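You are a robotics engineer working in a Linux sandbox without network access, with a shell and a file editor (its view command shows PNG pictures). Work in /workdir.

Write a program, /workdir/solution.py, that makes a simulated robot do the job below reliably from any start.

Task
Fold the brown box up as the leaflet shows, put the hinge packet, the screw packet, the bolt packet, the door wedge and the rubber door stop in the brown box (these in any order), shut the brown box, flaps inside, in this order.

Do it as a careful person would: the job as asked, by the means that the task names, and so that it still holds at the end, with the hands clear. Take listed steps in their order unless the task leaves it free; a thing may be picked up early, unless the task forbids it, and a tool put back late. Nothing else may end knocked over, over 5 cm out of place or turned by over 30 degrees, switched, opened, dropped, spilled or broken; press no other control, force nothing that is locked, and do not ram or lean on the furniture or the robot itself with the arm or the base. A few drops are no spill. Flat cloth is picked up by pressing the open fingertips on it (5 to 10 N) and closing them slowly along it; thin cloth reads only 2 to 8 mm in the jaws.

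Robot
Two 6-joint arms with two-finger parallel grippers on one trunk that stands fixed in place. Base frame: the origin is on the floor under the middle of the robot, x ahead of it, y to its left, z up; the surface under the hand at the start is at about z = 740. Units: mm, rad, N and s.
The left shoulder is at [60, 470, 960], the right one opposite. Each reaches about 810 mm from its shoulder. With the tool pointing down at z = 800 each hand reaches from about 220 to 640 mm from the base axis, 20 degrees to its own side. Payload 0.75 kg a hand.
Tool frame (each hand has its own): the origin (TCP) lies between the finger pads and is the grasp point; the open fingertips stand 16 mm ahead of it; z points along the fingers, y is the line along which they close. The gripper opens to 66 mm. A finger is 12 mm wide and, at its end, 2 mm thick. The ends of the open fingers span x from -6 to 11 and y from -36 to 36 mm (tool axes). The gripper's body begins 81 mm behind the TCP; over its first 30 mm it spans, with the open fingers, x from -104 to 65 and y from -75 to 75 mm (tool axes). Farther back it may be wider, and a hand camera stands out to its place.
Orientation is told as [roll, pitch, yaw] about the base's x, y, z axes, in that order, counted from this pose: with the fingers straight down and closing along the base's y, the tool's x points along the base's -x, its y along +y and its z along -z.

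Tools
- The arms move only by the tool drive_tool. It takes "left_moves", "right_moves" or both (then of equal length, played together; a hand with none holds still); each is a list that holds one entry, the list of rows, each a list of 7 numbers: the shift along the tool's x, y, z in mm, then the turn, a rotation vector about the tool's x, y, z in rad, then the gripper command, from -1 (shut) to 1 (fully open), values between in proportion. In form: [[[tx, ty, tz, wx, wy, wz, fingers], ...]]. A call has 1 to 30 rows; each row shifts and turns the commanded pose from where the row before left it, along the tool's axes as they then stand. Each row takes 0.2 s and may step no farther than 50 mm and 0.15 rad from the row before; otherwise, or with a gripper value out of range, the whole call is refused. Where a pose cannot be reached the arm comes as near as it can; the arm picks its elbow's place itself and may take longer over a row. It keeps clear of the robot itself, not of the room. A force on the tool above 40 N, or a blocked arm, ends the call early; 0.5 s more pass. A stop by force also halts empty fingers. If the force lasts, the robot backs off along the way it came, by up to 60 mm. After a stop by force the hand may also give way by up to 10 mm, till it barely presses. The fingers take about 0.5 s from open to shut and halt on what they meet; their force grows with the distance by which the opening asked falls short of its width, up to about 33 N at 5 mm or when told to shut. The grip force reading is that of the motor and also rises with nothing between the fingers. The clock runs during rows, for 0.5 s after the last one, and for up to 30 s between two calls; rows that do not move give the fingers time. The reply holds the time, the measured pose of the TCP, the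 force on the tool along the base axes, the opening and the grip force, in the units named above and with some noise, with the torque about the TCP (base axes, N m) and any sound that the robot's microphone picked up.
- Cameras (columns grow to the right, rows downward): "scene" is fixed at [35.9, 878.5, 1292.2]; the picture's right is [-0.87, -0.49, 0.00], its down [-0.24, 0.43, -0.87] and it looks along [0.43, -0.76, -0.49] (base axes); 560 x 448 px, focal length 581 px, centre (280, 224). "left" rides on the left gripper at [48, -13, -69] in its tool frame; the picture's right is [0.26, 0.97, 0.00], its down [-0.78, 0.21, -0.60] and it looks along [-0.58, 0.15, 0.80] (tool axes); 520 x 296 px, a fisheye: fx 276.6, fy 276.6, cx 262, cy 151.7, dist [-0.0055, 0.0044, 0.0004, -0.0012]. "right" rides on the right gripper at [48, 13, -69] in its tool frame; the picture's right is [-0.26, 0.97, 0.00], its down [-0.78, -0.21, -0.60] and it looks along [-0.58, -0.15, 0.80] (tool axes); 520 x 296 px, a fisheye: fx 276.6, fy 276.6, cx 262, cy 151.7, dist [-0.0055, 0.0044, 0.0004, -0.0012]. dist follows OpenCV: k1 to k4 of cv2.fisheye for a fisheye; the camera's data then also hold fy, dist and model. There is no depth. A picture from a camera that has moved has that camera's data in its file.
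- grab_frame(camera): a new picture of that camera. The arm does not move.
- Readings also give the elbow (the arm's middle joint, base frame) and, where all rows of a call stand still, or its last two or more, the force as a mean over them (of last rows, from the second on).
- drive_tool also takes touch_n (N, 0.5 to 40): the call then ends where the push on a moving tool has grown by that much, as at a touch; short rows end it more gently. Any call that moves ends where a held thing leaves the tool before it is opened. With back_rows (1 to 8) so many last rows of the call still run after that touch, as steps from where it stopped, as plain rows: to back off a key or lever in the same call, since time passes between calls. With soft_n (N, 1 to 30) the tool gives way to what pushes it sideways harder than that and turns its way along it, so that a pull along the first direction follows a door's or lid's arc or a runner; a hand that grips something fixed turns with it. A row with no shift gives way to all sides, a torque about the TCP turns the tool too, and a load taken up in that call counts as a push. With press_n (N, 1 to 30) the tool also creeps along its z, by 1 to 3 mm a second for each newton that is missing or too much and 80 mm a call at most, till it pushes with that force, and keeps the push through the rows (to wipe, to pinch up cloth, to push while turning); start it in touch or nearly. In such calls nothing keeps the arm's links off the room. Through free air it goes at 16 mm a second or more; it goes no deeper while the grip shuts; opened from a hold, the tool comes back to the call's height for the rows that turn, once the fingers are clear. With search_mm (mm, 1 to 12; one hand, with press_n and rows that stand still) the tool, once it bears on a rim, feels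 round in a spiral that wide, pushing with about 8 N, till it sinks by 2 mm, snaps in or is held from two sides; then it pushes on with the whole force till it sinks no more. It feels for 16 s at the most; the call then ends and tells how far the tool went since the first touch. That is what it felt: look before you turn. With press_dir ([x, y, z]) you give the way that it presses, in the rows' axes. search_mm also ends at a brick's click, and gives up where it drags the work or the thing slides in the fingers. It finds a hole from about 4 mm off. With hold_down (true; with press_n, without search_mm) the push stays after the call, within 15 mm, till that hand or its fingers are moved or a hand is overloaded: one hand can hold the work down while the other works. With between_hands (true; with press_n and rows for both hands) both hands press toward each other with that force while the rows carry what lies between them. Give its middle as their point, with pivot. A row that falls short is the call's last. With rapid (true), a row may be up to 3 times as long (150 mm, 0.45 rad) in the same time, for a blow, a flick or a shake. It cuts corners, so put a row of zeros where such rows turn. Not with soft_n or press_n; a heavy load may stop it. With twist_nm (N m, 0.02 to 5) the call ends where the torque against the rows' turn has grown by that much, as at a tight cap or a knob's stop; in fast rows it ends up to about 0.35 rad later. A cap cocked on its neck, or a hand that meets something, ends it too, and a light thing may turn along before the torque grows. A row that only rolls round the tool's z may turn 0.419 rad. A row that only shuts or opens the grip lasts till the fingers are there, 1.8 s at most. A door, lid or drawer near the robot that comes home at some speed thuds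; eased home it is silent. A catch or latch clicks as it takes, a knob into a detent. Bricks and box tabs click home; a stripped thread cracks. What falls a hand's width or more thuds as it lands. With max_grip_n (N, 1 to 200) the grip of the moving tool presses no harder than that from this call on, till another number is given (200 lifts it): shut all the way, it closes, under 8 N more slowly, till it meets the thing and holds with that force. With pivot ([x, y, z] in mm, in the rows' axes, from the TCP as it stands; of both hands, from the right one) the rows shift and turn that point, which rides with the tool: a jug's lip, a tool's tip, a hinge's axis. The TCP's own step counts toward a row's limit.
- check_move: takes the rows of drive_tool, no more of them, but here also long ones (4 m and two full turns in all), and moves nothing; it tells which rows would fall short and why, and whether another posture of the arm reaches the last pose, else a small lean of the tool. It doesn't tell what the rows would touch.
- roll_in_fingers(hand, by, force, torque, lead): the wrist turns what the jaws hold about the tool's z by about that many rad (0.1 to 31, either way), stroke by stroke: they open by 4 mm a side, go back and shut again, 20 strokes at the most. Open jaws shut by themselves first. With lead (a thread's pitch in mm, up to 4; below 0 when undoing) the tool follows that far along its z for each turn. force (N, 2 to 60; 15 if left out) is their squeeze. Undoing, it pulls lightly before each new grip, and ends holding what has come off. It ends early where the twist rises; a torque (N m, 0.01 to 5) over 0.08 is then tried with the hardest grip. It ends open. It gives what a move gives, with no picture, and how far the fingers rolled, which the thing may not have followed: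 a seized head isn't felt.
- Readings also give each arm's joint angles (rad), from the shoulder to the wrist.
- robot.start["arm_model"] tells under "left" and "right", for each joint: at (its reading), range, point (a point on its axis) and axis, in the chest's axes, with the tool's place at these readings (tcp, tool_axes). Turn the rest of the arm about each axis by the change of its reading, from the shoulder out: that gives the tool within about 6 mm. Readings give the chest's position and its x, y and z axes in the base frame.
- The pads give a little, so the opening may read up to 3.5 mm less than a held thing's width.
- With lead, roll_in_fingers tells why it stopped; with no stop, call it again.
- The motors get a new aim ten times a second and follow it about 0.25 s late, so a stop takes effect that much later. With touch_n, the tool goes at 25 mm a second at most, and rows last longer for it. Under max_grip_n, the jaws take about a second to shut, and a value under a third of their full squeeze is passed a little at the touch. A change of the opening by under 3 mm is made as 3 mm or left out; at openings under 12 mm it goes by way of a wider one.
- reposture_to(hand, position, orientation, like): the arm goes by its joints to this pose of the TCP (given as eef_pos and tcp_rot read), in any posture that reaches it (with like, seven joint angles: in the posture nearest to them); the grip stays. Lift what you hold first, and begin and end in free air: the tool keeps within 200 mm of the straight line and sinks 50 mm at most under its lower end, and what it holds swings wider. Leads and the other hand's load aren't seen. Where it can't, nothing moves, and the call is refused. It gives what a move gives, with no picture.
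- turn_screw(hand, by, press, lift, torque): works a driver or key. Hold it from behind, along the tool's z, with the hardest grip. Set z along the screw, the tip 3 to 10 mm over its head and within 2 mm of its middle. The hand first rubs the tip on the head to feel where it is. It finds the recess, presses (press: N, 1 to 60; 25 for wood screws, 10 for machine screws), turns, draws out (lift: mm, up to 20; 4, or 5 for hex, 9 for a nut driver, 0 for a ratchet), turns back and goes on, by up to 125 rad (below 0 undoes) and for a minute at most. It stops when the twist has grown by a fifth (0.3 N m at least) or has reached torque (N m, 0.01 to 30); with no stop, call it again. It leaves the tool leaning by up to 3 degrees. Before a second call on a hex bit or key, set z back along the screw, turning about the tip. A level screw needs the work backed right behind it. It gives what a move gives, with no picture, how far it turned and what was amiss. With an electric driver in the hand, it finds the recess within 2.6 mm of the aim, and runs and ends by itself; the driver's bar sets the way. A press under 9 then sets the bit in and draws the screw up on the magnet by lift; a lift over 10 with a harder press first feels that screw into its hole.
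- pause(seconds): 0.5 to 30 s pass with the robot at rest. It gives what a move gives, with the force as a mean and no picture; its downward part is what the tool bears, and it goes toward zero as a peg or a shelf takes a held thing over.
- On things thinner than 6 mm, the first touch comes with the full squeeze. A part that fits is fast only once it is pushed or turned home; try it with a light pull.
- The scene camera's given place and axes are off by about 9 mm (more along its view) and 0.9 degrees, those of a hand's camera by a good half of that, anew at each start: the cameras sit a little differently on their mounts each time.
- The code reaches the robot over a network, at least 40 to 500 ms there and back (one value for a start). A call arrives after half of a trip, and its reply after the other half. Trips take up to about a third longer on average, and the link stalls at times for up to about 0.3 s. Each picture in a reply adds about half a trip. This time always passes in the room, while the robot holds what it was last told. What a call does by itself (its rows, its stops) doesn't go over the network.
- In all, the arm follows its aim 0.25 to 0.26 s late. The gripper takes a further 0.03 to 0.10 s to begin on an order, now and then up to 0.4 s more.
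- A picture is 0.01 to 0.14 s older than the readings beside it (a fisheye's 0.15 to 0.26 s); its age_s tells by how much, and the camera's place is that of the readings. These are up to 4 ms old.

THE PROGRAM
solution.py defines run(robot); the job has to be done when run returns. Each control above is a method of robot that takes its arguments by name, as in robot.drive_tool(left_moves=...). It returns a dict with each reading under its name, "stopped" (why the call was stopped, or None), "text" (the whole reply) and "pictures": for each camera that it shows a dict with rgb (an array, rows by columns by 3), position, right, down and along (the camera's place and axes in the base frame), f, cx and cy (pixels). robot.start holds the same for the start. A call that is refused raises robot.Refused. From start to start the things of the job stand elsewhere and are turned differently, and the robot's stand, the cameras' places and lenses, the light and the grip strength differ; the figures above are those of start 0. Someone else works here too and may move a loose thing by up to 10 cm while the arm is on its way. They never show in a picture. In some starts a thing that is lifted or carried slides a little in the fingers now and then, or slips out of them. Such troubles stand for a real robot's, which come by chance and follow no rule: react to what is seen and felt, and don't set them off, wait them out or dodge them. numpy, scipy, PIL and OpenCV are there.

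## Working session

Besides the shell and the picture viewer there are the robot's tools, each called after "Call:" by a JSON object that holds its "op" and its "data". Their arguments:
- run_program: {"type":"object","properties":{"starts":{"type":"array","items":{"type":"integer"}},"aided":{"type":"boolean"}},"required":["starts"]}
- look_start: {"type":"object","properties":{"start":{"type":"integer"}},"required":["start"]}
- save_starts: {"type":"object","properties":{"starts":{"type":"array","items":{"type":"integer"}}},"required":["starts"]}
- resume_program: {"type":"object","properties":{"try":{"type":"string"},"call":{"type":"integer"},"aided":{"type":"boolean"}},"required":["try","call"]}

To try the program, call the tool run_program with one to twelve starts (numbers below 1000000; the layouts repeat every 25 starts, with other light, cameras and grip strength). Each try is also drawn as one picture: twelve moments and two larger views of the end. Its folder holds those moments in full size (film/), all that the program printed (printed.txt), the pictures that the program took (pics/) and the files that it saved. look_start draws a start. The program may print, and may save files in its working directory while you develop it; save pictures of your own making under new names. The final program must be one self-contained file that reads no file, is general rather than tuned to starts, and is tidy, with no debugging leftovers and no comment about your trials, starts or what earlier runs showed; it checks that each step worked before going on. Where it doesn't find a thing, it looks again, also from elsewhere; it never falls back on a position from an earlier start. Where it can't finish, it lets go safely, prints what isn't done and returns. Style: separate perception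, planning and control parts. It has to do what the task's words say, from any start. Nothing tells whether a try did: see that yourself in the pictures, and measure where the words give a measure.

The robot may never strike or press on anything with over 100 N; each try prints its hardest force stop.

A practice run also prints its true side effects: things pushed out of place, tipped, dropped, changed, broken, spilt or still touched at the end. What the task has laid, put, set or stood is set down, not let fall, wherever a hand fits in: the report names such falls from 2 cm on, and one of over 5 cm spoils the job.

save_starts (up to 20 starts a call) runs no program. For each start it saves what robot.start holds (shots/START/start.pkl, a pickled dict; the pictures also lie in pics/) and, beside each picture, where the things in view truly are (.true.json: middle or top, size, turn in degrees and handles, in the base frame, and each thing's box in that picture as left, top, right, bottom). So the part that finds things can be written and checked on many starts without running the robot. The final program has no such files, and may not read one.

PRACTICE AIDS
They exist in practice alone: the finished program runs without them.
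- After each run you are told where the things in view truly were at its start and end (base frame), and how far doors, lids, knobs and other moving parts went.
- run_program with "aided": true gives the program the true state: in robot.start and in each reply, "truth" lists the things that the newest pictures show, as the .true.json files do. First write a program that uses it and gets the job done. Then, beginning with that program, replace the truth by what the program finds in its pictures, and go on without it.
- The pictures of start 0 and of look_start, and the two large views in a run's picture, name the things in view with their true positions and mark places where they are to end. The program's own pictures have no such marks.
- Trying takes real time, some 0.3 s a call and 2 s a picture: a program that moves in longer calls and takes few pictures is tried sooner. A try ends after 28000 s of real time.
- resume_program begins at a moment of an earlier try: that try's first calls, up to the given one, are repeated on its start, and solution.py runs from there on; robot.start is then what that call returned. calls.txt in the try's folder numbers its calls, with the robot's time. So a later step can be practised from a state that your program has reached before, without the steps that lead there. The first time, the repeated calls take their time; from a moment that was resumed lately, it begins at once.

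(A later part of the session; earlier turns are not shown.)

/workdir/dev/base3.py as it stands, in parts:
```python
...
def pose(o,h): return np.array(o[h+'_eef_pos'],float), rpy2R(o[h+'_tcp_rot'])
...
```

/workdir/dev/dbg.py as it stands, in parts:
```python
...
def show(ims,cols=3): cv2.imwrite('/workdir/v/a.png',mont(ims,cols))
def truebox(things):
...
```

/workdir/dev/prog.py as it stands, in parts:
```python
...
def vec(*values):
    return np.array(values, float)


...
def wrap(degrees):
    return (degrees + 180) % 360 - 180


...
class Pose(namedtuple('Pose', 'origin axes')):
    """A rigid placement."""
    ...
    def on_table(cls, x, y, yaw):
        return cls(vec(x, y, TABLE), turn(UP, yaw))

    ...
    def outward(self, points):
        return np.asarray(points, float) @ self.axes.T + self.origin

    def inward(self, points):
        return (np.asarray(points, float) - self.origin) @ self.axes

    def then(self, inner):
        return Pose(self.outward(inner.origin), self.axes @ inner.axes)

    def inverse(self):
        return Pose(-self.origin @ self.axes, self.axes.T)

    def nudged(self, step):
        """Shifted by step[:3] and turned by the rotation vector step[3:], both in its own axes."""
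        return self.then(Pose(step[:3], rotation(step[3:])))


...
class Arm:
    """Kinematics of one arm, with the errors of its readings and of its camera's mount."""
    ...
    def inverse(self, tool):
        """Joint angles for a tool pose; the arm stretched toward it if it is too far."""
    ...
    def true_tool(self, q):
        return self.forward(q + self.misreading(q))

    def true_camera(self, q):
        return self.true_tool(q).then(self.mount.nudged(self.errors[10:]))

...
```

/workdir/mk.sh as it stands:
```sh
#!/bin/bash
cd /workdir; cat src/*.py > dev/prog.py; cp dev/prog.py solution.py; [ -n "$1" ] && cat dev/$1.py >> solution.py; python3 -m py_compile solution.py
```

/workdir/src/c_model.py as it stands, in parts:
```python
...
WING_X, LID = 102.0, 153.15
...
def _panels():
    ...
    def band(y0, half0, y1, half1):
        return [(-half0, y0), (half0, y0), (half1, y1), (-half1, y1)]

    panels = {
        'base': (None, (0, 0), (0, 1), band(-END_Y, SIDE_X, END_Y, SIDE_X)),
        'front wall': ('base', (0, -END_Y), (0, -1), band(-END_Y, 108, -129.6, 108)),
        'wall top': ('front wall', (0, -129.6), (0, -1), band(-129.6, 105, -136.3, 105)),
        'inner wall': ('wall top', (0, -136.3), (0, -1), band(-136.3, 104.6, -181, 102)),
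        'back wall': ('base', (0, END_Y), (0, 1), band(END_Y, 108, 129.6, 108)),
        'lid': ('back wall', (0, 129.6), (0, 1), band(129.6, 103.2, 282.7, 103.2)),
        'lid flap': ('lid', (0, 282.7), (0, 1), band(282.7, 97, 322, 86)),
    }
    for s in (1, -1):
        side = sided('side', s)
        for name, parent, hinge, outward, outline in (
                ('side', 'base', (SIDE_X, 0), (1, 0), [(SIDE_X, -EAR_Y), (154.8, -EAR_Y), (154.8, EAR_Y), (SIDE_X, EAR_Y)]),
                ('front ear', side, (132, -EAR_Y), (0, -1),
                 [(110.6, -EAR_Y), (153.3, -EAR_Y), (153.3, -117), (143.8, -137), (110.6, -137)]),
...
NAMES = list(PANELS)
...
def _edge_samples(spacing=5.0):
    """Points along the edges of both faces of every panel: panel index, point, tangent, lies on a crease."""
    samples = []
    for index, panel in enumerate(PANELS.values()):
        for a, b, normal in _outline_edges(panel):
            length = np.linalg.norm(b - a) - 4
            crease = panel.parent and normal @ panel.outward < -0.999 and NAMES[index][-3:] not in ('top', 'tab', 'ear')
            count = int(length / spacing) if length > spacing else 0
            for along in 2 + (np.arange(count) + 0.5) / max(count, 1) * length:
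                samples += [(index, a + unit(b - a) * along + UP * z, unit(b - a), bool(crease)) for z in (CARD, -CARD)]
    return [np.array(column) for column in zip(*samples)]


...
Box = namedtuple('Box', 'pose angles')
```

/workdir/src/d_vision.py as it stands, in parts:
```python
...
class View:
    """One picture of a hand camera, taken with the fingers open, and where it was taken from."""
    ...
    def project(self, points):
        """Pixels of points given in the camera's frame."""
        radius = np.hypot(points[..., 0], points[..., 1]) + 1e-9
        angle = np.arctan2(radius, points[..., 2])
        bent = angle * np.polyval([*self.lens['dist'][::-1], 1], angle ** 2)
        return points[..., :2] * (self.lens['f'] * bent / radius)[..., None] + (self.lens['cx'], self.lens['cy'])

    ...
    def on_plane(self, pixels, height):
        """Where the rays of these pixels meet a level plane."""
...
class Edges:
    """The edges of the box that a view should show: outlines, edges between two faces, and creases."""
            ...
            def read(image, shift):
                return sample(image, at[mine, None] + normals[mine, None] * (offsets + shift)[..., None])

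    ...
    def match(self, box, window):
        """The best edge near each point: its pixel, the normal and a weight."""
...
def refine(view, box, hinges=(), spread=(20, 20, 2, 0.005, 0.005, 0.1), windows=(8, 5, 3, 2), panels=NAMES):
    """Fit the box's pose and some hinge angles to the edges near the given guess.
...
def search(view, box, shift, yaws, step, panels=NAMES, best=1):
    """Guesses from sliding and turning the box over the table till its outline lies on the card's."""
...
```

```bash
cd /workdir; for f in e21 e22 e23 e24 e25 e29; do echo "#### $f"; cat dev/$f.py; done; echo; cat dev/dbg.py dev/b2.py; cat pp.sh; cat show.py mont.py
```

```text
#### e21
def run(robot):
    d=Dev(robot,(396,78),-174); a=d.L; b=d.R; d.snap('left')
    a.to(a.btip()+UP*25).run(fix=1)
    push(d,a,[-106.55,-30,0],[-1,0,0],48.2,84,168,r=42,Fend=18); d.relocate()
    ear(d,a,1,-1,168,False,r=38,z=33); d.relocate(); ear(d,a,-1,-1,168,False,r=38,z=33)
    b.to(b.btip()+UP*25,f=[0,0,0],step=6).to(b.btip()+UP*110).run(fix=1); d.snap('scene'); d.relocate()
    for k in range(2):
        crease(d,a,[0,-132,0],[0,-1,0],49,topang(d)*.95,130,first=38); d.relocate()
    a.to(a.btip()+[0,-70,50]).run()
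    p=hold(b,(0,35),[0,-.6,-1],F=16,cam=[0,-1,0]); d.snap('left'); d.relocate()
    roll(d,a)
    unhold(b,p); d.snap('scene','right')
    print('\n'*2000)
#### e22
def run(robot):
    d=Dev(robot,(413,76),-177); a=d.L; b=d.R; d.snap('left')
    a.cmd=(np.array([403.63700971441966, 146.4557267199105, 778.4347726512747]),np.array([[-0.9990025977352064, -0.03542692667730572, 0.027179819434835117], [-0.035131908367301824, 0.9993192909598613, 0.01125627513663005], [-0.027560093119961444, 0.010290169176491221, -0.9995671831775682]]))
    R=a.best(HF,frame(-UP,[0,1,0])); sg=np.sign(R[1,1]); a.off=np.array([0,0,16.]); a.p=d.c+d.B@[0,-66,26]; a.R=d.B@R; a.w=32
    a.to([0,-66,16],w=32,f=[0,0,-8],step=4).to(n=2).run('left',max_grip_n=200)
    a.to([0,-67,6],w=30,f=[0,0,-6],step=4).to(n=2).run('left')
    a.to([0,-77,8],w=0,f=[0,0,2],n=6).to(n=3).run('left')
    a.to([0,-77,6],f=[0,0,-10]).to(n=3).run('left')
    a.to([0,-77,8],f=[0,0,0],w=40,n=3).to([0,-77,100]).run('left')
    b.to(b.btip()+UP*25,f=[0,0,0],step=6).to(b.btip()+UP*110).run(fix=1); d.snap('scene'); d.relocate()
    print('\n'*2000)
#### e23
def run(robot):
    d=Dev(robot,(413,76),-177); a=d.L; b=d.R; d.snap('left')
    R=a.best(HF,frame(-UP,[0,1,0])); a.w=30
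    a.to([3,-70,7],R,w=26).to([3,-77,8],w=0,f=[0,0,2],n=6).to(n=3).run('left')
    a.to([3,-77,6],f=[0,0,-10]).to(n=3).run('left')
    a.to([3,-77,8],f=[0,0,0],w=40,n=3).to([0,-77,100]).run('left')
    b.to(b.btip()+UP*25,f=[0,0,0],step=6).to(b.btip()+UP*110).run(fix=1); d.snap('scene'); d.relocate()
    print('\n'*2000)
#### e24
def run(robot):
    d=Dev(robot,(411,74),-176); a=d.L; b=d.R; d.snap('left')
    for x in (a,b): x.to(x.btip()+UP*25)
    d.run(fix=1)
    b.go([0,260,130],b.best(np.array([0,260,130]),frame(-UP,[1,0,0])),66).run(fix=.6)
    p=np.array([0,-79,52.]); R=a.best(p,frame(-UP,[1,0,0]))
    a.go(p+UP*50,R,66,[0,0,16]).to(p+UP*15).run(fix=.7).to(p,step=5).to(f=[0,0,-18]).to(n=2).run('left'); print(d.o['text'][:1500])
    a.to(f=[0,0,0]).to(p+UP*50).run('left')
    drag(d,a,[0,-78,25],[0,1,0],(392,-15),180)
    p=hold(a,(0,-35),[0,.4,-1],cam=[0,1,0]); d.snap('right'); d.relocate()
    ear(d,b,1,1,165,False,r=38,z=33); d.relocate(); ear(d,b,-1,1,165,False,r=38,z=33)
    unhold(a,p); a.to([0,-150,130]); d.run('right'); d.relocate()
    fold(d,b,'right lid wing',[102,230,0],[1,0,0],40.3,175)
    fold(d,b,'left lid wing',[-102,240,0],[-1,0,0],40.3,175)
    fold(d,b,'lid flap',[0,282.7,0],[0,1,0],39.3,178)
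    d.snap('scene')
    print('\n'*2000)
#### e25
def fold(d,a,name,cp,out,L,peak,dbg=False,F2=None,tol=4):
    for k in range(6):
        th=d.ang(name) if 'brown box '+name in d.T else 0
        if th>0.63*(peak-17.5)-tol: break
        crease(d,a,cp,out,L,th,peak,dbg=dbg,F2=F2,F=14,z0=6); d.relocate()
def run(robot):
    d=Dev(robot,(395,-8),180); a=d.L; b=d.R; d.snap('right')
    for x in (a,b): x.to(x.btip()+UP*25)
    d.run(fix=1)
    fold(d,b,'right lid wing',[102,230,0],[1,0,0],40.3,175)
    fold(d,b,'left lid wing',[-102,240,0],[-1,0,0],40.3,175)
    fold(d,b,'lid flap',[0,282.7,0],[0,1,0],39.3,178)
    d.snap('scene')
    print('\n'*2000)
#### e29
def run(robot):
    d=Dev(robot,(391,24),172); a=d.L; b=d.R; d.snap('right')
    for x in (a,b): x.to(x.btip()+UP*25)
    d.run(fix=1)
    crease(d,b,[0,282.7,0],[0,1,0],39.3,36.3,135,F=14,z0=6); d.relocate()
    b.to(b.btip()+UP*40).run()
    drag(d,a,[0,-78,25],[0,1,0],(402,0),180); d.snap('right','scene'); d.relocate()
    p=np.array([106.55,-25,30]); z=V(-45); R=frame(z,[1,0,0]); R=R if R[2,0]>0 else R@Rz(np.pi)
    a.go(p+UP*70,R,30,[0,0,16]).to(p+UP*40).run(fix=.6).to(p,step=10).to(w=0,n=3).to(n=2).to(f=[0,0,-10]).run('scene','right',max_grip_n=200); d.relocate()
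    liftlid(d,b); d.relocate()
    t0=np.degrees(np.arcsin((d.T['brown box lid']['centre'][2]-741.4)/124.6)); R0=b.best(np.array([0,200,100]),frame(-V(45),[0,1,0]))
    T=lambda t:rot([1,0,0],np.interp(t,[100,160],[0,18]))@R0
    P=lambda t:lidpt(min(t,90),max(0,t-90),np.interp(t,[20,90],[120,110]),-np.interp(t,[15,30],[9,3]))
    p0=P(t0)+[0,60,-20]
    b.go([0,p0[1],140],T(t0),0,[0,0,16]).to(p0).run(fix=.5).to(P(t0)-UP*20)
    for t in np.arange(t0,135,5): b.to(P(t),T(t),step=20,f=V(t+90)*2)
    b.run('scene')
    a.to(w=36,n=3,f=[0,0,0]).to(p-z*70).to([0,-130,90],w=66).run('left',fix=.5)
    for t in np.arange(136,159,4): b.to(P(t),T(t),f=V(t+90)*2.5,step=20)
    b.run('left'); d.relocate()
    print('CMD',[(x.cmd[0].tolist(),x.cmd[1].tolist()) for x in (a,b)])
    a.point([6,0,16]).to([0,-105,72]).run('left',fix=.7)
    for y in (-85,-75,-66): a.to([0,y,72],f=[0,(y+95)/6,0],step=5).run('left')
    for t in (162,166,170):
        b.to(P(t),T(t),f=V(t+90)*6,step=5); a.to([0,-66-(t-160)*.6,72-(t-160)*.8]); d.run('left')
    a.to([0,-120,90],f=[0,0,0]).run('left')
    for t in (174,178,181): b.to(P(t),T(t),f=V(t+90)*8,step=5).run('left')
    b.to(f=[0,0,0]).to(P(180)+UP*20,step=5).run('left').to(P(180)+UP*80,step=10).run('scene','left')
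    for k in range(3): robot.pause(seconds=10); d.snap('left')
    print('\n'*2000)

from prog import *
import prog,pickle,glob,sys,time
sys.path.insert(0,'/workdir'); from mont import mont
np.set_printoptions(precision=2,suppress=True,linewidth=200)
def draw(view,box,txt='',sc=1.):
    im=view.lens['rgb'][:,:,::-1].copy(); im=cv2.resize(im,None,fx=sc,fy=sc,interpolation=cv2.INTER_CUBIC)
    if box is not None:
        e=Edges(view,box)
        if len(e.chosen):
            at,n=e.in_picture(box); s=e.support(box)
            for p,k,v in zip(at,e.kind,s): cv2.circle(im,tuple(np.round(((p+.5)*sc-.5)*16).astype(int)),16,[(0,255,0),(255,255,0),(255,0,0)][k] if v>.5 else (0,0,255),-1,cv2.LINE_AA,4)
    cv2.putText(im,txt,(5,int(285*sc)),0,.5,(0,255,255),1,cv2.LINE_AA); return im
def show(ims,cols=3): cv2.imwrite('/workdir/v/a.png',mont(ims,cols))
def truebox(things):
    A=[];B=[];ang={}
    for t in things:
        n=t['name'].replace('brown box ','')
        if t['name']=='brown box': A.append((0,0));B.append(t['centre'][:2]); yaw=t['yaw']
        if n in PANELS and 'now' in t: ang[n]=t['now']
    for t in things:
        n=t['name'].replace('brown box ','')
        if n in ang and 'ear' not in n:
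            p=PANELS[n]; ch=[];k=p.parent
            while k!='base': ch.append(k); k=PANELS[k].parent
            if all(k in ang for k in ch): A.append(Shape(ang).places[p.parent].outward(p.hinge)[:2]); B.append(t['pivot'][:2])
    if not A: return None,ang
    A=np.array(A,float);B=np.array(B,float);a=A-A.mean(0);b=B-B.mean(0)
    th=np.degrees(np.arctan2(np.sum(a[:,0]*b[:,1]-a[:,1]*b[:,0]),np.sum(a*b))) if len(A)>2 else (yaw if 'yaw' in dir() else None)
    if th is None: return None,ang
    return Pose.on_table(*(B.mean(0)-turn(UP,th)[:2,:2]@A.mean(0)),th),ang
from dbg import *
ims=[]
for r in sorted(glob.glob('/workdir/runs/051*')):
    L,M,T,mt=pickle.load(open(r+'/log.pkl','rb')); tb,_=truebox({t['name']:t for t in T+sum([l.get('truth',[]) for l in L[:10]],[])}.values())
    for h in ('left','right'):
        arm=Arm(h); arm.mount=Pose(*mt[h]); l=[l for l in L if l['h']==h][0]
        t=time.time(); v=View(l['pic'],arm); f=find_flat_blank(v); d=tb.inverse().then(f.box.pose)
        print(r[-7:],h,d.origin,np.degrees(rotvec_of(d.axes)),round(f.support,2),round(f.count),round(time.time()-t,1)); ims.append(draw(v,f.box,r[-7:]))
show(ims[:9])
#!/bin/bash
r=$(ls -d /workdir/runs/${1:-*}* | tail -1); grep -v '^$' $r/printed.txt | sed "s/'//g; s/  */ /g; s/\.0\([,]\|\]\)/\1/g; s/right/R/g; s/left/L/g; s/front/f/g; s/back/b/g; s/ ear/e/g; s/ wall//g" | cut -c1-${2:-220}
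import sys,glob,os
from mont import *
# show.py [run] [first:last] [cols] [scale]
runs=sorted(glob.glob('/workdir/runs/*')); R=runs[-1] if len(sys.argv)<2 or sys.argv[1]=='-' else [r for r in runs if sys.argv[1] in r][-1]
fs=sorted(glob.glob(R+'/pics/*.png'),key=lambda f:(int(os.path.basename(f).split('_')[0]),f))
if len(sys.argv)>2: fs=eval('fs['+sys.argv[2]+']') if ':' in sys.argv[2] else [f for f in fs if any(k in os.path.basename(f) for k in sys.argv[2].split(','))]
cols=int(sys.argv[3]) if len(sys.argv)>3 else 4; sc=float(sys.argv[4]) if len(sys.argv)>4 else 1
ims=[]
for f in fs:
    im=cv2.imread(f)
    if 'scene' in f: im=im[120:416,20:540] if not os.environ.get('FULL') else im
    else: im=im[::-1,::-1]
    im=cv2.resize(((im/255.)**.8*255).astype(np.uint8),None,fx=sc,fy=sc,interpolation=cv2.INTER_CUBIC if sc>1 else cv2.INTER_AREA); cv2.putText(im,os.path.basename(f)[:-4],(5,18),0,.55,(0,255,255),2); ims.append(im)
cv2.imwrite('/workdir/v/a.png',mont(ims,cols)); print(R,len(fs))
import cv2, numpy as np, pickle,sys
def mont(ims, cols):
    h=max(i.shape[0] for i in ims); w=max(i.shape[1] for i in ims)
    rows=(len(ims)+cols-1)//cols
    M=np.zeros((rows*h,cols*w,3),np.uint8)
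    for k,i in enumerate(ims):
        r,c=divmod(k,cols); M[r*h:r*h+i.shape[0],c*w:c*w+i.shape[1]]=i
    return M
```

```bash
cd /workdir; cat dev/base3.py
```

```text
import cv2, pickle, time, os, json
np.set_printoptions(precision=1,suppress=True,linewidth=200)
rad=np.radians
def pose(o,h): return np.array(o[h+'_eef_pos'],float), rpy2R(o[h+'_tcp_rot'])
def unit(v): v=np.array(v,float); return v/np.linalg.norm(v)
def frame(z,y):
    z=unit(z); y=np.array(y,float); y=unit(y-z*(y@z)); return np.array([np.cross(y,z),y,z]).T
def rot(ax,deg): return Rot.from_rotvec(unit(ax)*rad(deg)).as_matrix()
def grav(h,q):
    p,R,P,A=fk(h,q,True); e=P[2]; w=P[3]
    m=[(1.0,(P[1]+e)/2+ (e-P[1])*.2,1),(0.8,(e+w)/2,2),(0.9,w+R[:,2]*80,5)]
    t=np.zeros(6)
    for mm,c,k in m:
        for j in range(k+1): t[j]+=np.dot(np.cross((c-P[j])/1000,[0,0,-9.81*mm]),A[j])
    return t
CAL={'left':(np.radians([-1,.76,-1.33,1.87,1.21,-.15]),np.radians([0,-.06,.31,-.04,.03,0])),'right':(np.radians([-.69,-.94,-.26,3.,.07,1.92]),np.radians([0,.02,.21,1.46,.84,0]))}
KP=np.array([75,250,220,50,50,20.]); FR=np.array([6,12,8,2,2,4])/1000; BIAS=np.array([0,-4,0,0,-3,0])/1000
LOG=[]
class Arm:
    """goal: point p (world) of tool offset off, orientation R, force f, opening w"""
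    def __init__(s,d,h):
        s.d=d; s.h=h; s.cmd=pose(d.o,h); s.w=66. if d.o[h+'_width']>62 else max(0,d.o[h+'_width']-6); s.off=np.array([0,0,16.]); s.f=np.zeros(3); s.fr=np.zeros(6); s.p,s.R=s.tip(); s.rows=[]
    def dq(s,q): return CAL[s.h][0]+CAL[s.h][1]*grav(s.h,q)
    def tip(s):
        q=ik(s.h,*pose(s.d.o,s.h)); p,R=fk(s.h,q+s.dq(q)); return p+R@s.off,R
    def btip(s): return s.d.B.T@(s.tip()[0]-s.d.c)
    def joints(s,p,R):
        q=ik(s.h,p,R); assert q is not None,(s.h,p,reach(s.h,p,R)); return q-s.dq(q)
    def best(s,p,R):
        d=s.d; return min((R,R@Rz(np.pi)),key=lambda r:abs(ik(s.h,d.c+d.B@p-d.B@r[:,2]*16,d.B@r)[5]))
    def point(s,off):
        off=np.array(off,float); s.p=s.p+s.R@(off-s.off); s.off=off; return s
    def to(s,p=None,R=None,f=None,w=None,off=None,step=35,rstep=.13,n=1,jump=False):
        d=s.d; h=s.h
        p1=s.p if p is None else d.c+d.B@np.array(p,float); R1=s.R if R is None else d.B@R; f1=s.f if f is None else d.B@np.array(f,float); w1=s.w if w is None else w; o1=s.off if off is None else np.array(off,float)
        rv=Rot.from_matrix(s.R.T@R1).as_rotvec(); n=max(n,int(np.ceil(max(np.linalg.norm(p1-s.p)/step,np.linalg.norm(o1-s.off)/step,np.linalg.norm(rv)/rstep,np.linalg.norm(f1-s.f)/4))))
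        qp=s.joints(s.p-s.R@s.off,s.R); pc,Rc=s.cmd
        for k in range(1,n+1):
            u=k/n; pt,Rt,f,o=s.p+(p1-s.p)*u,s.R@Rot.from_rotvec(rv*u).as_matrix(),s.f+(f1-s.f)*u,s.off+(o1-s.off)*u
            q=s.joints(pt-Rt@o,Rt); s.fr=np.clip(s.fr+(q-qp)*1.5,-FR,FR); qp=q; J=jac(h,q)
            tau=(J[:3].T@f+J[3:].T@np.cross(Rt@o,f))/1000
            p,R=fk(h,q+tau/KP+s.fr*.8+BIAS)
            rv2=Rot.from_matrix(Rc.T@R).as_rotvec(); m=int(max(np.linalg.norm(p-pc)/49,np.linalg.norm(rv2)/.148))+1; dp=(p-pc)/m
            for i in range(m):
                s.rows.append([*map(float,Rc.T@dp),*map(float,rv2/m),float(np.clip((w1 if jump else s.w+(w1-s.w)*u)/33-1,-1,1))]); Rc=Rc@Rot.from_rotvec(rv2/m).as_matrix()
            pc,Rc=p,R
        s.cmd=(pc,Rc); s.p,s.R,s.f,s.w,s.off=p1,R1,f1,w1,o1
        return s
    def go(s,p,R,w=None,off=None):
        d=s.d; h=s.h
        if off is not None: s.point(off)
        p0=d.B.T@(s.p-d.c); p=np.array(p,float); w0=s.w; w=w0 if w is None else w
        q0=ik(h,s.p-s.R@s.off,s.R); q1=ik(h,d.c+d.B@(p-R@s.off),d.B@R); R0=d.B.T@s.R
        z0,z1=R0[:,2],R[:,2]; ax=np.cross(z0,z1); sw=unit(ax)*np.arcsin(min(1,np.linalg.norm(ax))) if np.linalg.norm(ax)>1e-6 else np.zeros(3)
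        M=(Rot.from_rotvec(sw).as_matrix()@R0).T@R; tw=np.arctan2(M[1,0],M[0,0]); best=None
        for t in (tw,tw-2*np.pi*np.sign(tw)):
            n=int(max(np.linalg.norm(p-p0)/38,np.hypot(t,np.linalg.norm(sw))/.125))+1
            path=[(p0+(p-p0)*u,Rot.from_rotvec(sw*u).as_matrix()@R0@Rz(t*u)) for u in np.arange(1,n+1)/n]
            qs=np.array([q0]+[ik(h,d.c+d.B@(a-b@s.off),d.B@b) for a,b in path])
            if np.abs(np.diff(qs[:,5])).max()<2: break
        for k,(a,b) in enumerate(path): s.to(a,b,f=[0,0,0],w=w0+(w-w0)*min(1,(k+1)/min(n,4)),step=40,rstep=.135)
        return s
    def run(s,*snap,**kw): s.d.run(*snap,**kw); return s
class Dev:
    def __init__(s,robot,c,yaw):
        s.r=robot; s.o=robot.start; s.keys=set(s.o)|{'left_mean force','right_mean force','stops so far'}; s.c=np.array([*c,740.]); s.B=Rz(rad(yaw)); s.L=Arm(s,'left'); s.R=Arm(s,'right'); s.T={}
    def run(s,*snap,fix=0,**kw):
        A=[a for a in (s.L,s.R) if a.rows]; n=max(len(a.rows) for a in A)
        for a in A: a.rows+=[[0]*6+[a.rows[-1][6]]]*(n-len(a.rows))
        for i in range(0,n,30):
            s.o=s.r.drive_tool(**{a.h+'_moves':[a.rows[i:i+30]] for a in A},**kw)
            if s.o['stopped'] or any('reach' in k for k in s.o): break
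        for a in A:
            a.rows=[]; LOG.append((a.h,a.cmd,{k:v for k,v in s.o.items() if k.startswith(a.h)},kw,s.o['stopped'])); pickle.dump(LOG,open('log.pkl','wb'))
            if fix: a.cmd=fk(a.h,ik(a.h,*a.cmd)+fix*(ik(a.h,*pose(s.o,a.h))-a.joints(a.p-a.R@a.off,a.R)))
            print(a.h[0],'t',s.o['t'],s.B.T@(a.p-s.c),'at',a.btip(),'F',s.B.T@s.o[a.h+'_contact_force'],'w',s.o[a.h+'_width'],s.o[a.h+'_finger_force'],*[(k,str(v)[:150]) for k,v in s.o.items() if k not in s.keys and 'allow' not in k and 'still' not in k])
        if s.o['stopped'] or any('short' in k or 'reach' in k for k in s.o):
            print('STOP',str(s.o['stopped'])[:150]); s.snap('left','right','scene'); print('\n'*2000); raise SystemExit
        s.snap(*snap)
    def snap(s,*cs):
        for c in cs:
            r=s.r.grab_frame(camera=c); s.T.update({t['name']:t for t in r['truth']})
            print('     ',c,{t['name'][10:]:t['now'] for t in r['truth'] if abs(t.get('now',0))>1.5},[(t['centre'],t['yaw'],t['tilt']) for t in r['truth'] if t['name']=='brown box'])
    def ang(s,n): return s.T['brown box '+n]['now']
    def relocate(s):
        t=s.T['brown box']; s.c=np.array([*t['centre'][:2],740.]); s.B=Rz(rad(t['yaw']))
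```

View /workdir/start0/pics/000_scene.png

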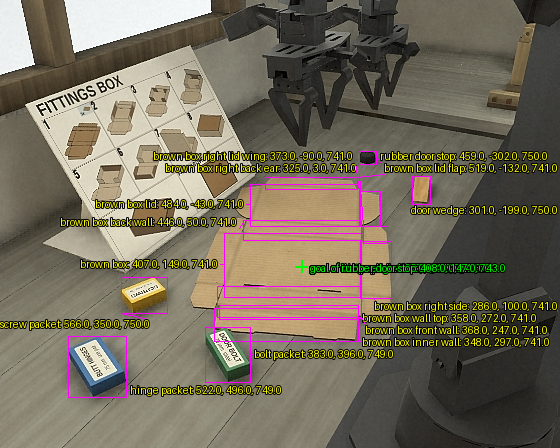

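```bash
cd /workdir; ls runs | tr '\n' ' '; cd dev; python3 - <<'E'
from dbg import *
L,M,T,mt=pickle.load(open('/workdir/runs/051_start12/log.pkl','rb'))
ims=[l['pic']['rgb'][:,:,::-1].copy() for l in L if 'pic' in l and l['h']=='left'][:9]
show(ims,3)
print({k:(v if k!='rgb' else v.shape) for k,v in L[0]['pic'].items()})
print([l['text'] for l in L if 'touch' in l][0])
for t in T: print(t)
E
```

```text
003_start0 004_start0 004_start12 004_start5 005_start12 006_start12 007_start12 008_start12 009_start12 010_start12 011_start12 012_start12 013_start12 014_start12 015_start12 016_start12 017_start12 018_start12 019_start12 020_start12 021_start12 022_start12 023_start12 024_start0 024_start12 025_start12 026_start12 027_start12 028_start12 029_start12 030_start12 031_start12 032_start12 033_start12 034_start12 035_start12 036_start12 037_start12 038_start12 039_start12 040_start12 041_start12 042_start12 043_start12 044_start12 045_start12 046_start12 047_start12 048_start12 049_start12 050_start12 051_start12 051_start16 051_start21 051_start5 051_start7 {'position': array([ 263.2,  -15.6, 1110.4]), 'right': array([-0.24,  0.97,  0.  ]), 'down': array([0.78, 0.19, 0.6 ]), 'along': array([ 0.58,  0.15, -0.8 ]), 'f': 276.6, 'cx': 262.0, 'cy': 151.7, 'fy': 276.6, 'dist': array([-0.01,  0.  ,  0.  , -0.  ]), 'model': 'fisheye', 'age_s': 0.237, 'rgb': (296, 520, 3)}
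t: 67.3
left_eef_pos: [431.5, 109.0, 757.5]
left_tcp_rot: [-0.002, 0.0, 0.007]
left_contact_force: [-3.5, 3.7, 11.6]
left_mean force: [-2.39, 2.1, 7.72]
left_moment: [0.4, 0.06, 0.1]
left_width: 66.0
left_finger_force: 0.0
left_joint angles: [0.77, 0.84, 0.0, 1.288, 0.003, 1.012, 0.775]
left_elbow: [249.1, 287.1, 1115.9]
right_eef_pos: [338.5, -400.7, 1003.9]
right_tcp_rot: [0.019, -0.005, -0.004]
right_contact_force: [0.0, 0.1, -0.8]
right_mean force: [0.63, 0.33, -0.13]
right_moment: [0.01, -0.01, -0.03]
right_width: 66.0
right_finger_force: 0.0
right_joint angles: [0.232, -0.223, 0.0, 2.004, 0.017, 1.353, 0.23]
right_elbow: [51.9, -471.9, 1265.8]
left joints allow a turn about the tool's z of: [3.84, -2.269]
chest position: [-0.2, -0.1, 960.0]
chest axes: [[1.0, 0.0, 0.0002], [0.0, 1.0, 0.0], [-0.0002, 0.0, 1.0]]
{'name': 'brown box', 'centre': [431.0, 67.0, 741.0], 'size': [213.0, 163.0, 3.0], 'yaw': -178.0, 'tilt': 0, 'foot_top_z': [740.0, 743.0]}
{'name': 'hinge packet', 'centre': [657.0, 339.0, 749.0], 'size': [84.0, 44.0, 19.0], 'yaw': -101.0, 'tilt': 0, 'foot_top_z': [740.0, 759.0]}
{'name': 'brown box inside', 'top': [431.0, 65.0, 743.0], 'size': [186.0, 126.0], 'yaw': -178.0}
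{'name': 'screw packet', 'centre': [329.0, 320.0, 750.0], 'size': [56.0, 40.0, 20.0], 'yaw': 136.0, 'tilt': 0, 'foot_top_z': [740.0, 760.0]}
{'name': 'bolt packet', 'centre': [414.0, 432.0, 749.0], 'size': [80.0, 32.0, 19.0], 'yaw': 146.0, 'tilt': 0, 'foot_top_z': [740.0, 759.0]}
{'name': 'door wedge', 'centre': [525.0, -393.0, 750.0], 'size': [84.0, 30.0, 20.0], 'yaw': -71.0, 'tilt': 0, 'foot_top_z': [740.0, 760.0]}
{'name': 'rubber door stop', 'centre': [370.0, -334.0, 750.0], 'size': [38.0, 38.0, 20.0], 'yaw': -156.0, 'tilt': 0, 'foot_top_z': [740.0, 760.0]}
{'name': 'brown box right back ear', 'centre': [305.0, -43.0, 741.0], 'handles': [[310.0, -63.0, 741.0]], 'moves': 'turns', 'axis': [-1.0, -0.04, 0.0], 'pivot': [303.0, -16.0, 741.0], 'now': 0.0, 'shut_open': [90.0, 0.0]}
{'name': 'brown box right lid wing', 'centre': [319.0, -147.0, 741.0], 'handles': [[306.0, -158.0, 741.0]], 'moves': 'turns', 'axis': [-0.04, 1.0, 0.0], 'pivot': [338.0, -143.0, 741.0], 'now': 0.0, 'shut_open': [90.0, 0.0]}
{'name': 'brown box back wall', 'centre': [436.0, -38.0, 741.0], 'moves': 'turns', 'axis': [-1.0, -0.04, 0.0], 'pivot': [435.0, -14.0, 741.0], 'now': -0.0, 'shut_open': [90.0, 0.0]}
{'name': 'brown box wall top', 'centre': [426.0, 200.0, 741.0], 'moves': 'turns', 'axis': [1.0, 0.04, 0.0], 'pivot': [426.0, 197.0, 741.0], 'now': -0.0, 'shut_open': [90.0, 0.0]}
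{'name': 'brown box front wall', 'centre': [427.0, 173.0, 741.0], 'moves': 'turns', 'axis': [1.0, 0.04, 0.0], 'pivot': [428.0, 149.0, 741.0], 'now': -0.0, 'shut_open': [90.0, 0.0]}
{'name': 'brown box inner wall', 'centre': [425.0, 227.0, 741.0], 'handles': [[425.0, 243.0, 741.0]], 'moves': 'turns', 'axis': [1.0, 0.04, 0.0], 'pivot': [426.0, 203.0, 741.0], 'now': -0.0, 'shut_open': [90.0, 0.0]}
{'name': 'brown box lid', 'centre': [439.0, -139.0, 741.0], 'moves': 'turns', 'axis': [-1.0, -0.04, 0.0], 'pivot': [436.0, -62.0, 741.0], 'now': 0.0, 'shut_open': [90.0, 0.0]}
{'name': 'brown box right front ear', 'centre': [297.0, 169.0, 741.0], 'handles': [[300.0, 192.0, 741.0]], 'moves': 'turns', 'axis': [1.0, 0.04, 0.0], 'pivot': [297.0, 140.0, 741.0], 'now': -0.0, 'shut_open': [90.0, 0.0]}
{'name': 'brown box right side', 'centre': [301.0, 62.0, 741.0], 'moves': 'turns', 'axis': [-0.04, 1.0, 0.0], 'pivot': [325.0, 63.0, 741.0], 'now': 0.0, 'shut_open': [90.0, 0.0]}
```

View /workdir/v/a.png

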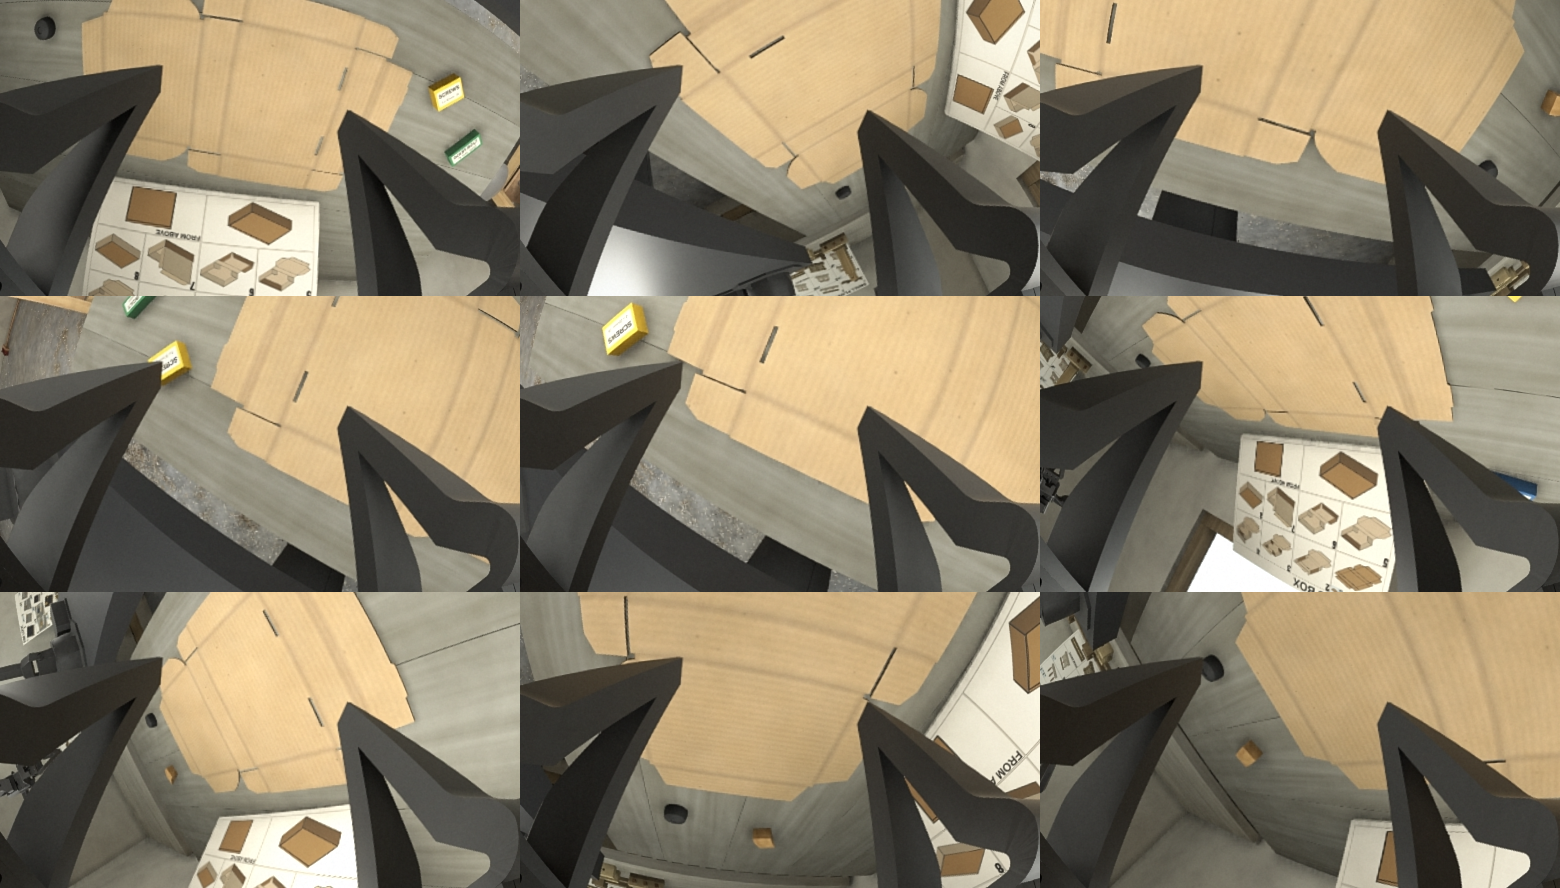

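```bash
cd /workdir; python3 - <<'E'
import re
p='src/c_model.py'; s=open(p).read()
s=s.replace("band(129.6, 103.2, 282.7, 103.2)","band(129.6, WING_X, 282.7, WING_X)")
s=s.replace("""crease = panel.parent and normal @ panel.outward < -0.999 and NAMES[index][-3:] not in ('top', 'tab', 'ear')""","""crease = normal @ panel.outward < -0.999 and re.search('side|front wall|back wall|lid', NAMES[index])""")
open(p,'w').write(s)
p='src/d_vision.py'; s=open(p).read()
s+='''

LOOSE = (30, 30, 15, 0.06, 0.06, 0.2)


def track_flat_blank(view, pose, shift):
    """The flat blank near where it is expected, with all six degrees of freedom left to the picture."""
    guesses = search(view, Box(pose, {}), shift, np.linspace(-shift / 6, shift / 6, 5), shift / 7, best=2)
    fits = [refine(view, guess, spread=LOOSE, windows=(shift / 3 + 4, 10, 6, 4, 2, 2)) for guess in guesses]
    return max(fits, key=lambda fit: fit.count * fit.support)


class Calibration:
    """Finds the arms' misreadings from many views of the blank while it lies still."""

    SPREAD = np.r_[[0.035] * 6, 0.003, 0.005, 0.015, 0.015, [4.0] * 3, [0.008] * 3]
    PLAY = np.diag(np.r_[[0.7] * 3, [0.002] * 3] ** 2)

    def __init__(self, arms):
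        self.arms, self.sightings, self.blank = arms, [], None

    def add(self, view, fit):
        seen = view.camera.inverse().then(fit.box.pose)
        whitening = np.linalg.inv(np.linalg.cholesky(fit.covariance * 4 + self.PLAY))
        self.sightings.append((view, seen, whitening))
        self.blank = self.blank or Pose.on_table(*fit.box.pose.origin[:2], fit.box.pose.yaw)
        self.solve()

    def misses(self):
        rows = []
        for view, seen, whitening in self.sightings:
            off = view.arm.true_camera(view.joints).then(seen).inverse().then(self.blank)
            rows.append(whitening @ np.r_[off.origin, cv2.Rodrigues(off.axes)[0].ravel()])
        return np.array(rows)

    def solve(self):
        def residuals(x):
            self.blank = Pose.on_table(*x[:3])
            for arm, errors in zip(self.arms, x[3:].reshape(-1, 16)):
                arm.errors = errors * self.SPREAD
            return np.r_[self.misses().ravel(), x[3:]]

        start = np.concatenate([self.blank.origin[:2], [self.blank.yaw], *(arm.errors / self.SPREAD for arm in self.arms)])
        residuals(least_squares(residuals, start, loss='soft_l1', f_scale=2, max_nfev=8).x)
'''
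open(p,'w').write(s)
E
./mk.sh; cat > dev/b3.py <<'E'
from dbg import *
r=sorted(glob.glob('/workdir/runs/051*'))
out={}
for r in r[int(sys.argv[1])::2]:
    L,M,T,mt=pickle.load(open(r+'/log.pkl','rb')); tb,_=truebox({t['name']:t for t in T+sum([l.get('truth',[]) for l in L[:10]],[])}.values())
    arms={h:Arm(h) for h in ('left','right')}
    for h in arms: arms[h].mount=Pose(*mt[h])
    cal=Calibration(list(arms.values())); t0=time.time(); fits=[]
    for k,l in enumerate(l for l in L if 'pic' in l):
        v=View(l['pic'],arms[l['h']]); n=k%18
        f=track_flat_blank(v,cal.blank or tb,42 if n<5 else 21)
        d=(cal.blank or tb).inverse().then(f.box.pose)
        if f.support<.8 or f.count<40: print('weak',k,f.support,f.count)
        else: cal.add(v,f); fits.append((l['h'],l['pic'],v.joints,v.camera.inverse().then(f.box.pose),f.covariance))
    out=dict(fits=[(a,b,c,tuple(d),e) for a,b,c,d,e in fits],mt=mt,tb=tuple(tb),touch=[(l['h'],l['q']) for l in L if 'touch' in l])
    pickle.dump(out,open('/workdir/dev/cal%s.pkl'%r.split('start')[1],'wb'))
    print(r,round(time.time()-t0),'blank err',tb.inverse().then(cal.blank).origin,wrap(cal.blank.yaw-tb.yaw)); print(np.linalg.norm(cal.misses(),axis=1).round(1))
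    for h,a in arms.items():
        print(h,np.degrees(a.errors[:10]),a.errors[10:13],np.degrees(a.errors[13:]))
        q=[l['q'] for l in L if 'touch' in l and l['h']==h][0]; print('  touch z',a.true_tool(q).outward([[2.5,-34,16],[2.5,34,16]])[:,2]-740)
E
cd dev; export OMP_NUM_THREADS=1 OPENBLAS_NUM_THREADS=1; (python3 b3.py 0 > o0 2>&1 & python3 b3.py 1 > o1 2>&1; wait); cat o0 o1
```

```text
/workdir/runs/051_start12 85 blank err [-0.36 -3.93  0.  ] 0.5679776845369418
[2.8 0.9 1.1 2.2 1.3 1.1 2.1 1.9 1.2 1.3 1.7 1.3 2.  1.3 1.6 2.4 0.5 1.7 1.6 1.3 2.1 2.1 1.4 1.7 1.5 0.9 1.6 1.4 1.1 1.7 1.4 1.1 1.2 1.3 2.  1. ]
left [-1.46 -0.67  0.47  2.21  1.1  -0.1   0.02  0.02  0.13  0.29] [5.04 3.45 4.36] [-0.03 -0.63 -0.5 ]
  touch z [4.05 3.3 ]
right [-0.64 -0.11 -0.58  3.15  0.23  1.38  0.01  0.04  0.32 -0.19] [ 4.21  1.49 -9.58] [0.05 0.13 0.13]
  touch z [3.92 6.84]
/workdir/runs/051_start21 87 blank err [-4.23 -3.81  0.  ] 0.5229814372687258
[1.8 1.6 1.4 1.6 1.1 2.5 2.1 1.5 2.2 2.1 2.2 1.7 2.  1.7 2.4 1.6 1.1 2.3 1.4 0.8 1.5 0.8 1.  1.1 1.9 2.5 1.3 2.  1.7 1.1 1.9 1.  1.8 1.3 1.4 3.5]
left [-1.48 -0.35  0.12  2.28 -0.65  1.67 -0.    0.11  0.16  0.24] [ 8.69  3.46 -2.91] [-0.05  0.08 -0.13]
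  touch z [5.08 3.17]
right [-0.18  0.37 -0.92  2.05 -2.73 -0.42 -0.01  0.13  0.3   0.03] [ 0.76 -6.3  12.49] [0.29 0.32 0.19]
  touch z [1.88 6.48]
weak 2 0.6766913107463292 61.578909277915955
weak 5 0.07195994696575843 5.5409159163633985
weak 8 0.7628819751061076 93.83448293805122
weak 9 0.3058591692344002 35.173804461956024
weak 13 0.377912130822306 43.459895044565194
weak 14 0.749891148713546 61.49107419451077
weak 16 0.6473616476811416 60.851994882027306
/workdir/runs/051_start7 65 blank err [5.8  1.88 0.  ] -0.1196048352918524
[2.3 1.1 0.7 1.7 1.  0.7 2.2 2.1 1.6 2.3 1.5 2.8 1.5 1.3 0.9 2.4 1.9 1.2 0.5 0.9 1.5 0.9 0.9 0.4 1.8 1.5 1.2 1.1 1.6]
left [-0.36 -0.49  0.3   1.24  1.23  1.71  0.02  0.04  0.12  0.22] [ 3.71  0.52 -0.01] [-0.27 -0.23 -0.34]
  touch z [3.57 3.72]
right [-0.06 -0.05  0.1  -0.12  2.39  1.26  0.01 -0.11  0.31 -0.1 ] [-4.06 -4.18 -6.12] [-0.08 -0.32 -0.09]
  touch z [3.33 2.05]
/workdir/runs/051_start16 88 blank err [-6.29  1.47  0.  ] 0.17662200153966978
[2.2 1.7 1.3 2.2 2.  1.4 1.3 1.6 1.8 1.6 1.3 1.2 2.4 1.5 2.2 1.8 2.5 2.6 3.3 0.8 0.9 1.7 0.9 1.7 1.6 1.  1.  1.2 3.  2.  1.  2.5 1.1 1.6 2.2 2.9]
left [-2.03 -0.23  0.04  5.42 -0.77 -2.55  0.01 -0.04  0.01  0.2 ] [ 2.68  3.36 -8.34] [0.39 0.15 0.22]
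  touch z [6.68 1.83]
right [-0.44 -0.36 -0.1   1.12 -2.22  2.33  0.01  0.17  0.56 -0.06] [-0.69  0.6   1.11] [0.02 0.35 0.42]
  touch z [3.09 6.18]
/workdir/runs/051_start5 88 blank err [-3.28  5.38  0.  ] 0.31959082825088103
[9.3 2.6 0.7 1.3 1.1 1.6 1.5 1.  1.  1.8 1.2 2.  1.8 2.3 0.8 1.  0.5 2.4 2.7 1.4 2.6 2.  2.1 1.4 2.  2.1 1.2 3.2 2.9 1.9 2.8 1.1 3.2 2.7 2.9 3.4]
left [ 0.22  0.86 -0.4  -2.78  2.45 -0.09 -0.01 -0.01 -0.38 -0.12] [-1.49  3.34  6.63] [-0.09  0.13  0.12]
  touch z [-0.58  2.65]
right [-1.16 -0.84  0.24  5.29 -0.78  0.87  0.03  0.16  0.06  0.17] [-5.22 -0.86  1.95] [-0.46  0.01  0.13]
  touch z [2.59 7.28]
```

```bash
cd /workdir; cat > dev/b4.py <<'E'
from dbg import *
from scipy.sparse import lil_matrix
for st in (12,16,5,21,7):
    D=pickle.load(open(f'/workdir/dev/cal{st}.pkl','rb'))
    for h in ('left','right'):
        arm=Arm(h); arm.mount=Pose(*D['mt'][h]); O=[]
        for hh,pic,q,seen,cov in D['fits']:
            if hh!=h: continue
            v=View(pic,arm); b=Box(v.camera.then(Pose(*seen)),{}); e=Edges(v,b); fo,n,w=e.match(b,2); k=(w>.5)&(e.kind==0)
            O.append((v,Pose(*seen),e.points[k],fo[k],n[k]))
        lens=dict(O[0][0].lens)
        def f(x,use):
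            out=[]; y=x[:5]*use; l={**lens,'f':lens['f']+y[0],'cx':lens['cx']+y[1],'cy':lens['cy']+y[2],'dist':lens['dist']+np.r_[y[3]*.01,0,0,0]}
            for i,(v,s,P,fo,n) in enumerate(O):
                v.lens=l; out.append(np.sum((v.project(s.nudged(x[5+6*i:11+6*i]*[1,1,1,.005,.005,.005]).outward(P))-fo)*n,1)+y[4])
            return np.r_[np.concatenate(out),x*1e-3]
        res=[]
        for use in ([0,0,0,0,0],[0,0,0,0,1],[1,1,1,1,1]):
            s=least_squares(f,np.zeros(5+6*len(O)),args=(np.array(use),),loss='soft_l1',f_scale=.3,max_nfev=8); res.append((round(1.48*np.median(abs(s.fun)),3),s.x[:5]*use))
        print(st,h,lens['f'],lens['cx'],lens['cy'],[r[0] for r in res],res[1][1][4].round(2),res[2][1])
E
cd dev; export OMP_NUM_THREADS=1 OPENBLAS_NUM_THREADS=1; python3 b4.py
```

```text
12 left 276.6 262.0 151.7 [np.float64(0.169), np.float64(0.172), np.float64(0.174)] -0.15 [-0.48  0.33 -1.39 -0.08 -0.14]
12 right 276.6 262.0 151.7 [np.float64(0.197), np.float64(0.197), np.float64(0.194)] 0.13 [0.45 4.66 3.01 0.13 0.15]
16 left 276.6 262.0 151.7 [np.float64(0.203), np.float64(0.194), np.float64(0.184)] 0.1 [-2.33  1.83 -0.25  0.34  0.17]
16 right 276.6 262.0 151.7 [np.float64(0.177), np.float64(0.163), np.float64(0.161)] 0.18 [-0.7  -1.26  2.9   0.04  0.21]
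5 left 276.6 262.0 151.7 [np.float64(0.199), np.float64(0.196), np.float64(0.19)] 0.23 [-1.23  0.8   1.85 -0.07  0.25]
5 right 276.6 262.0 151.7 [np.float64(0.145), np.float64(0.147), np.float64(0.16)] 0.1 [ 1.37 -0.82  0.19 -0.6   0.09]
21 left 276.6 262.0 151.7 [np.float64(0.189), np.float64(0.193), np.float64(0.181)] 0.13 [-1.05  1.11  1.63 -0.13  0.14]
21 right 276.6 262.0 151.7 [np.float64(0.237), np.float64(0.223), np.float64(0.196)] 0.19 [-1.32  1.46  0.41  0.05  0.22]
7 left 276.6 262.0 151.7 [np.float64(0.181), np.float64(0.171), np.float64(0.168)] 0.3 [ 0.21 -3.46 -0.92 -0.15  0.3 ]
7 right 276.6 262.0 151.7 [np.float64(0.213), np.float64(0.191), np.float64(0.193)] 0.28 [ 0.36  0.78  0.96 -0.1   0.28]
```

```bash
cd /workdir; cat > dev/b5.py <<'E'
from dbg import *
ims=[]
for st in (12,16,5,21,7):
    D=pickle.load(open(f'/workdir/dev/cal{st}.pkl','rb'))
    arms={h:Arm(h) for h in ('left','right')}; cal=Calibration(list(arms.values())); V={'left':[],'right':[]}
    for h in arms: arms[h].mount=Pose(*D['mt'][h])
    for hh,pic,q,seen,cov in D['fits']:
        v=View(pic,arms[hh]); V[hh].append(v); cal.sightings.append((v,Pose(*seen),np.linalg.inv(np.linalg.cholesky(cov*4+cal.PLAY))))
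    cal.blank=Pose(*D['tb']); cal.solve(); cal.solve()
    for h,a in arms.items():
        comp=np.percentile([v.brightness for v in V[h][:10]],80,axis=0)[:,::a.side]
        m=a.mount.nudged(a.errors[10:]); out=[]
        for (cx,cy),dr,y in (((170,77),(1,-1),-33),((345,118),(-.3,-1),33)):
            win=comp[cy-28:cy+29,cx-28:cx+29]; thr=(np.percentile(win,5)+np.percentile(win,75))/2
            r,c=np.nonzero(win<thr); k=np.argmax(c*dr[0]+r*dr[1]); px=vec(cx-28+c[k],cy-28+r[k])
            im=cv2.resize(np.clip(cv2.cvtColor(win.astype(np.float32),8)*220,0,255).astype(np.uint8),None,fx=3,fy=3,interpolation=cv2.INTER_NEAREST); cv2.circle(im,(int(c[k]*3+1),int(r[k]*3+1)),2,(0,0,255),-1)
            for x in (6,-6):
                p=V[h][0].project(m.inward([x,y*a.side,16])); p[0]=p[0] if a.side>0 else 519-p[0]; cv2.circle(im,tuple(((p-(cx-28,cy-28))*3+1).astype(int)),2,(0,255,0),-1)
            ims.append(im)
            if a.side<0: px[0]=519-px[0]
            v=V[h][0]; c0=v.camera; v.camera=Pose(m.origin*[1,-1,-1],np.diag([1,-1,-1])@m.axes); out.append(v.on_plane(px,-16)[:2]*[1,-a.side]); v.camera=c0
        print(st,h,*out)
show(ims,8)
E
cd dev; export OMP_NUM_THREADS=1 OPENBLAS_NUM_THREADS=1; python3 b5.py
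```

```text
12 left [  8.45 -34.67] [ 8.35 31.29]
12 right [  9.26 -33.6 ] [ 8.39 31.26]
16 left [  8.93 -33.39] [ 8.82 33.77]
16 right [  7.46 -33.89] [ 7.1  33.25]
5 left [  5.47 -35.01] [ 5.99 34.45]
5 right [  8.61 -33.69] [ 8.38 34.3 ]
21 left [  8.32 -33.58] [ 7.59 32.88]
21 right [  8.65 -33.31] [20.39 11.75]
7 left [  8.35 -34.98] [ 8.17 30.67]
7 right [  8.29 -34.12] [ 7.6  31.65]
```

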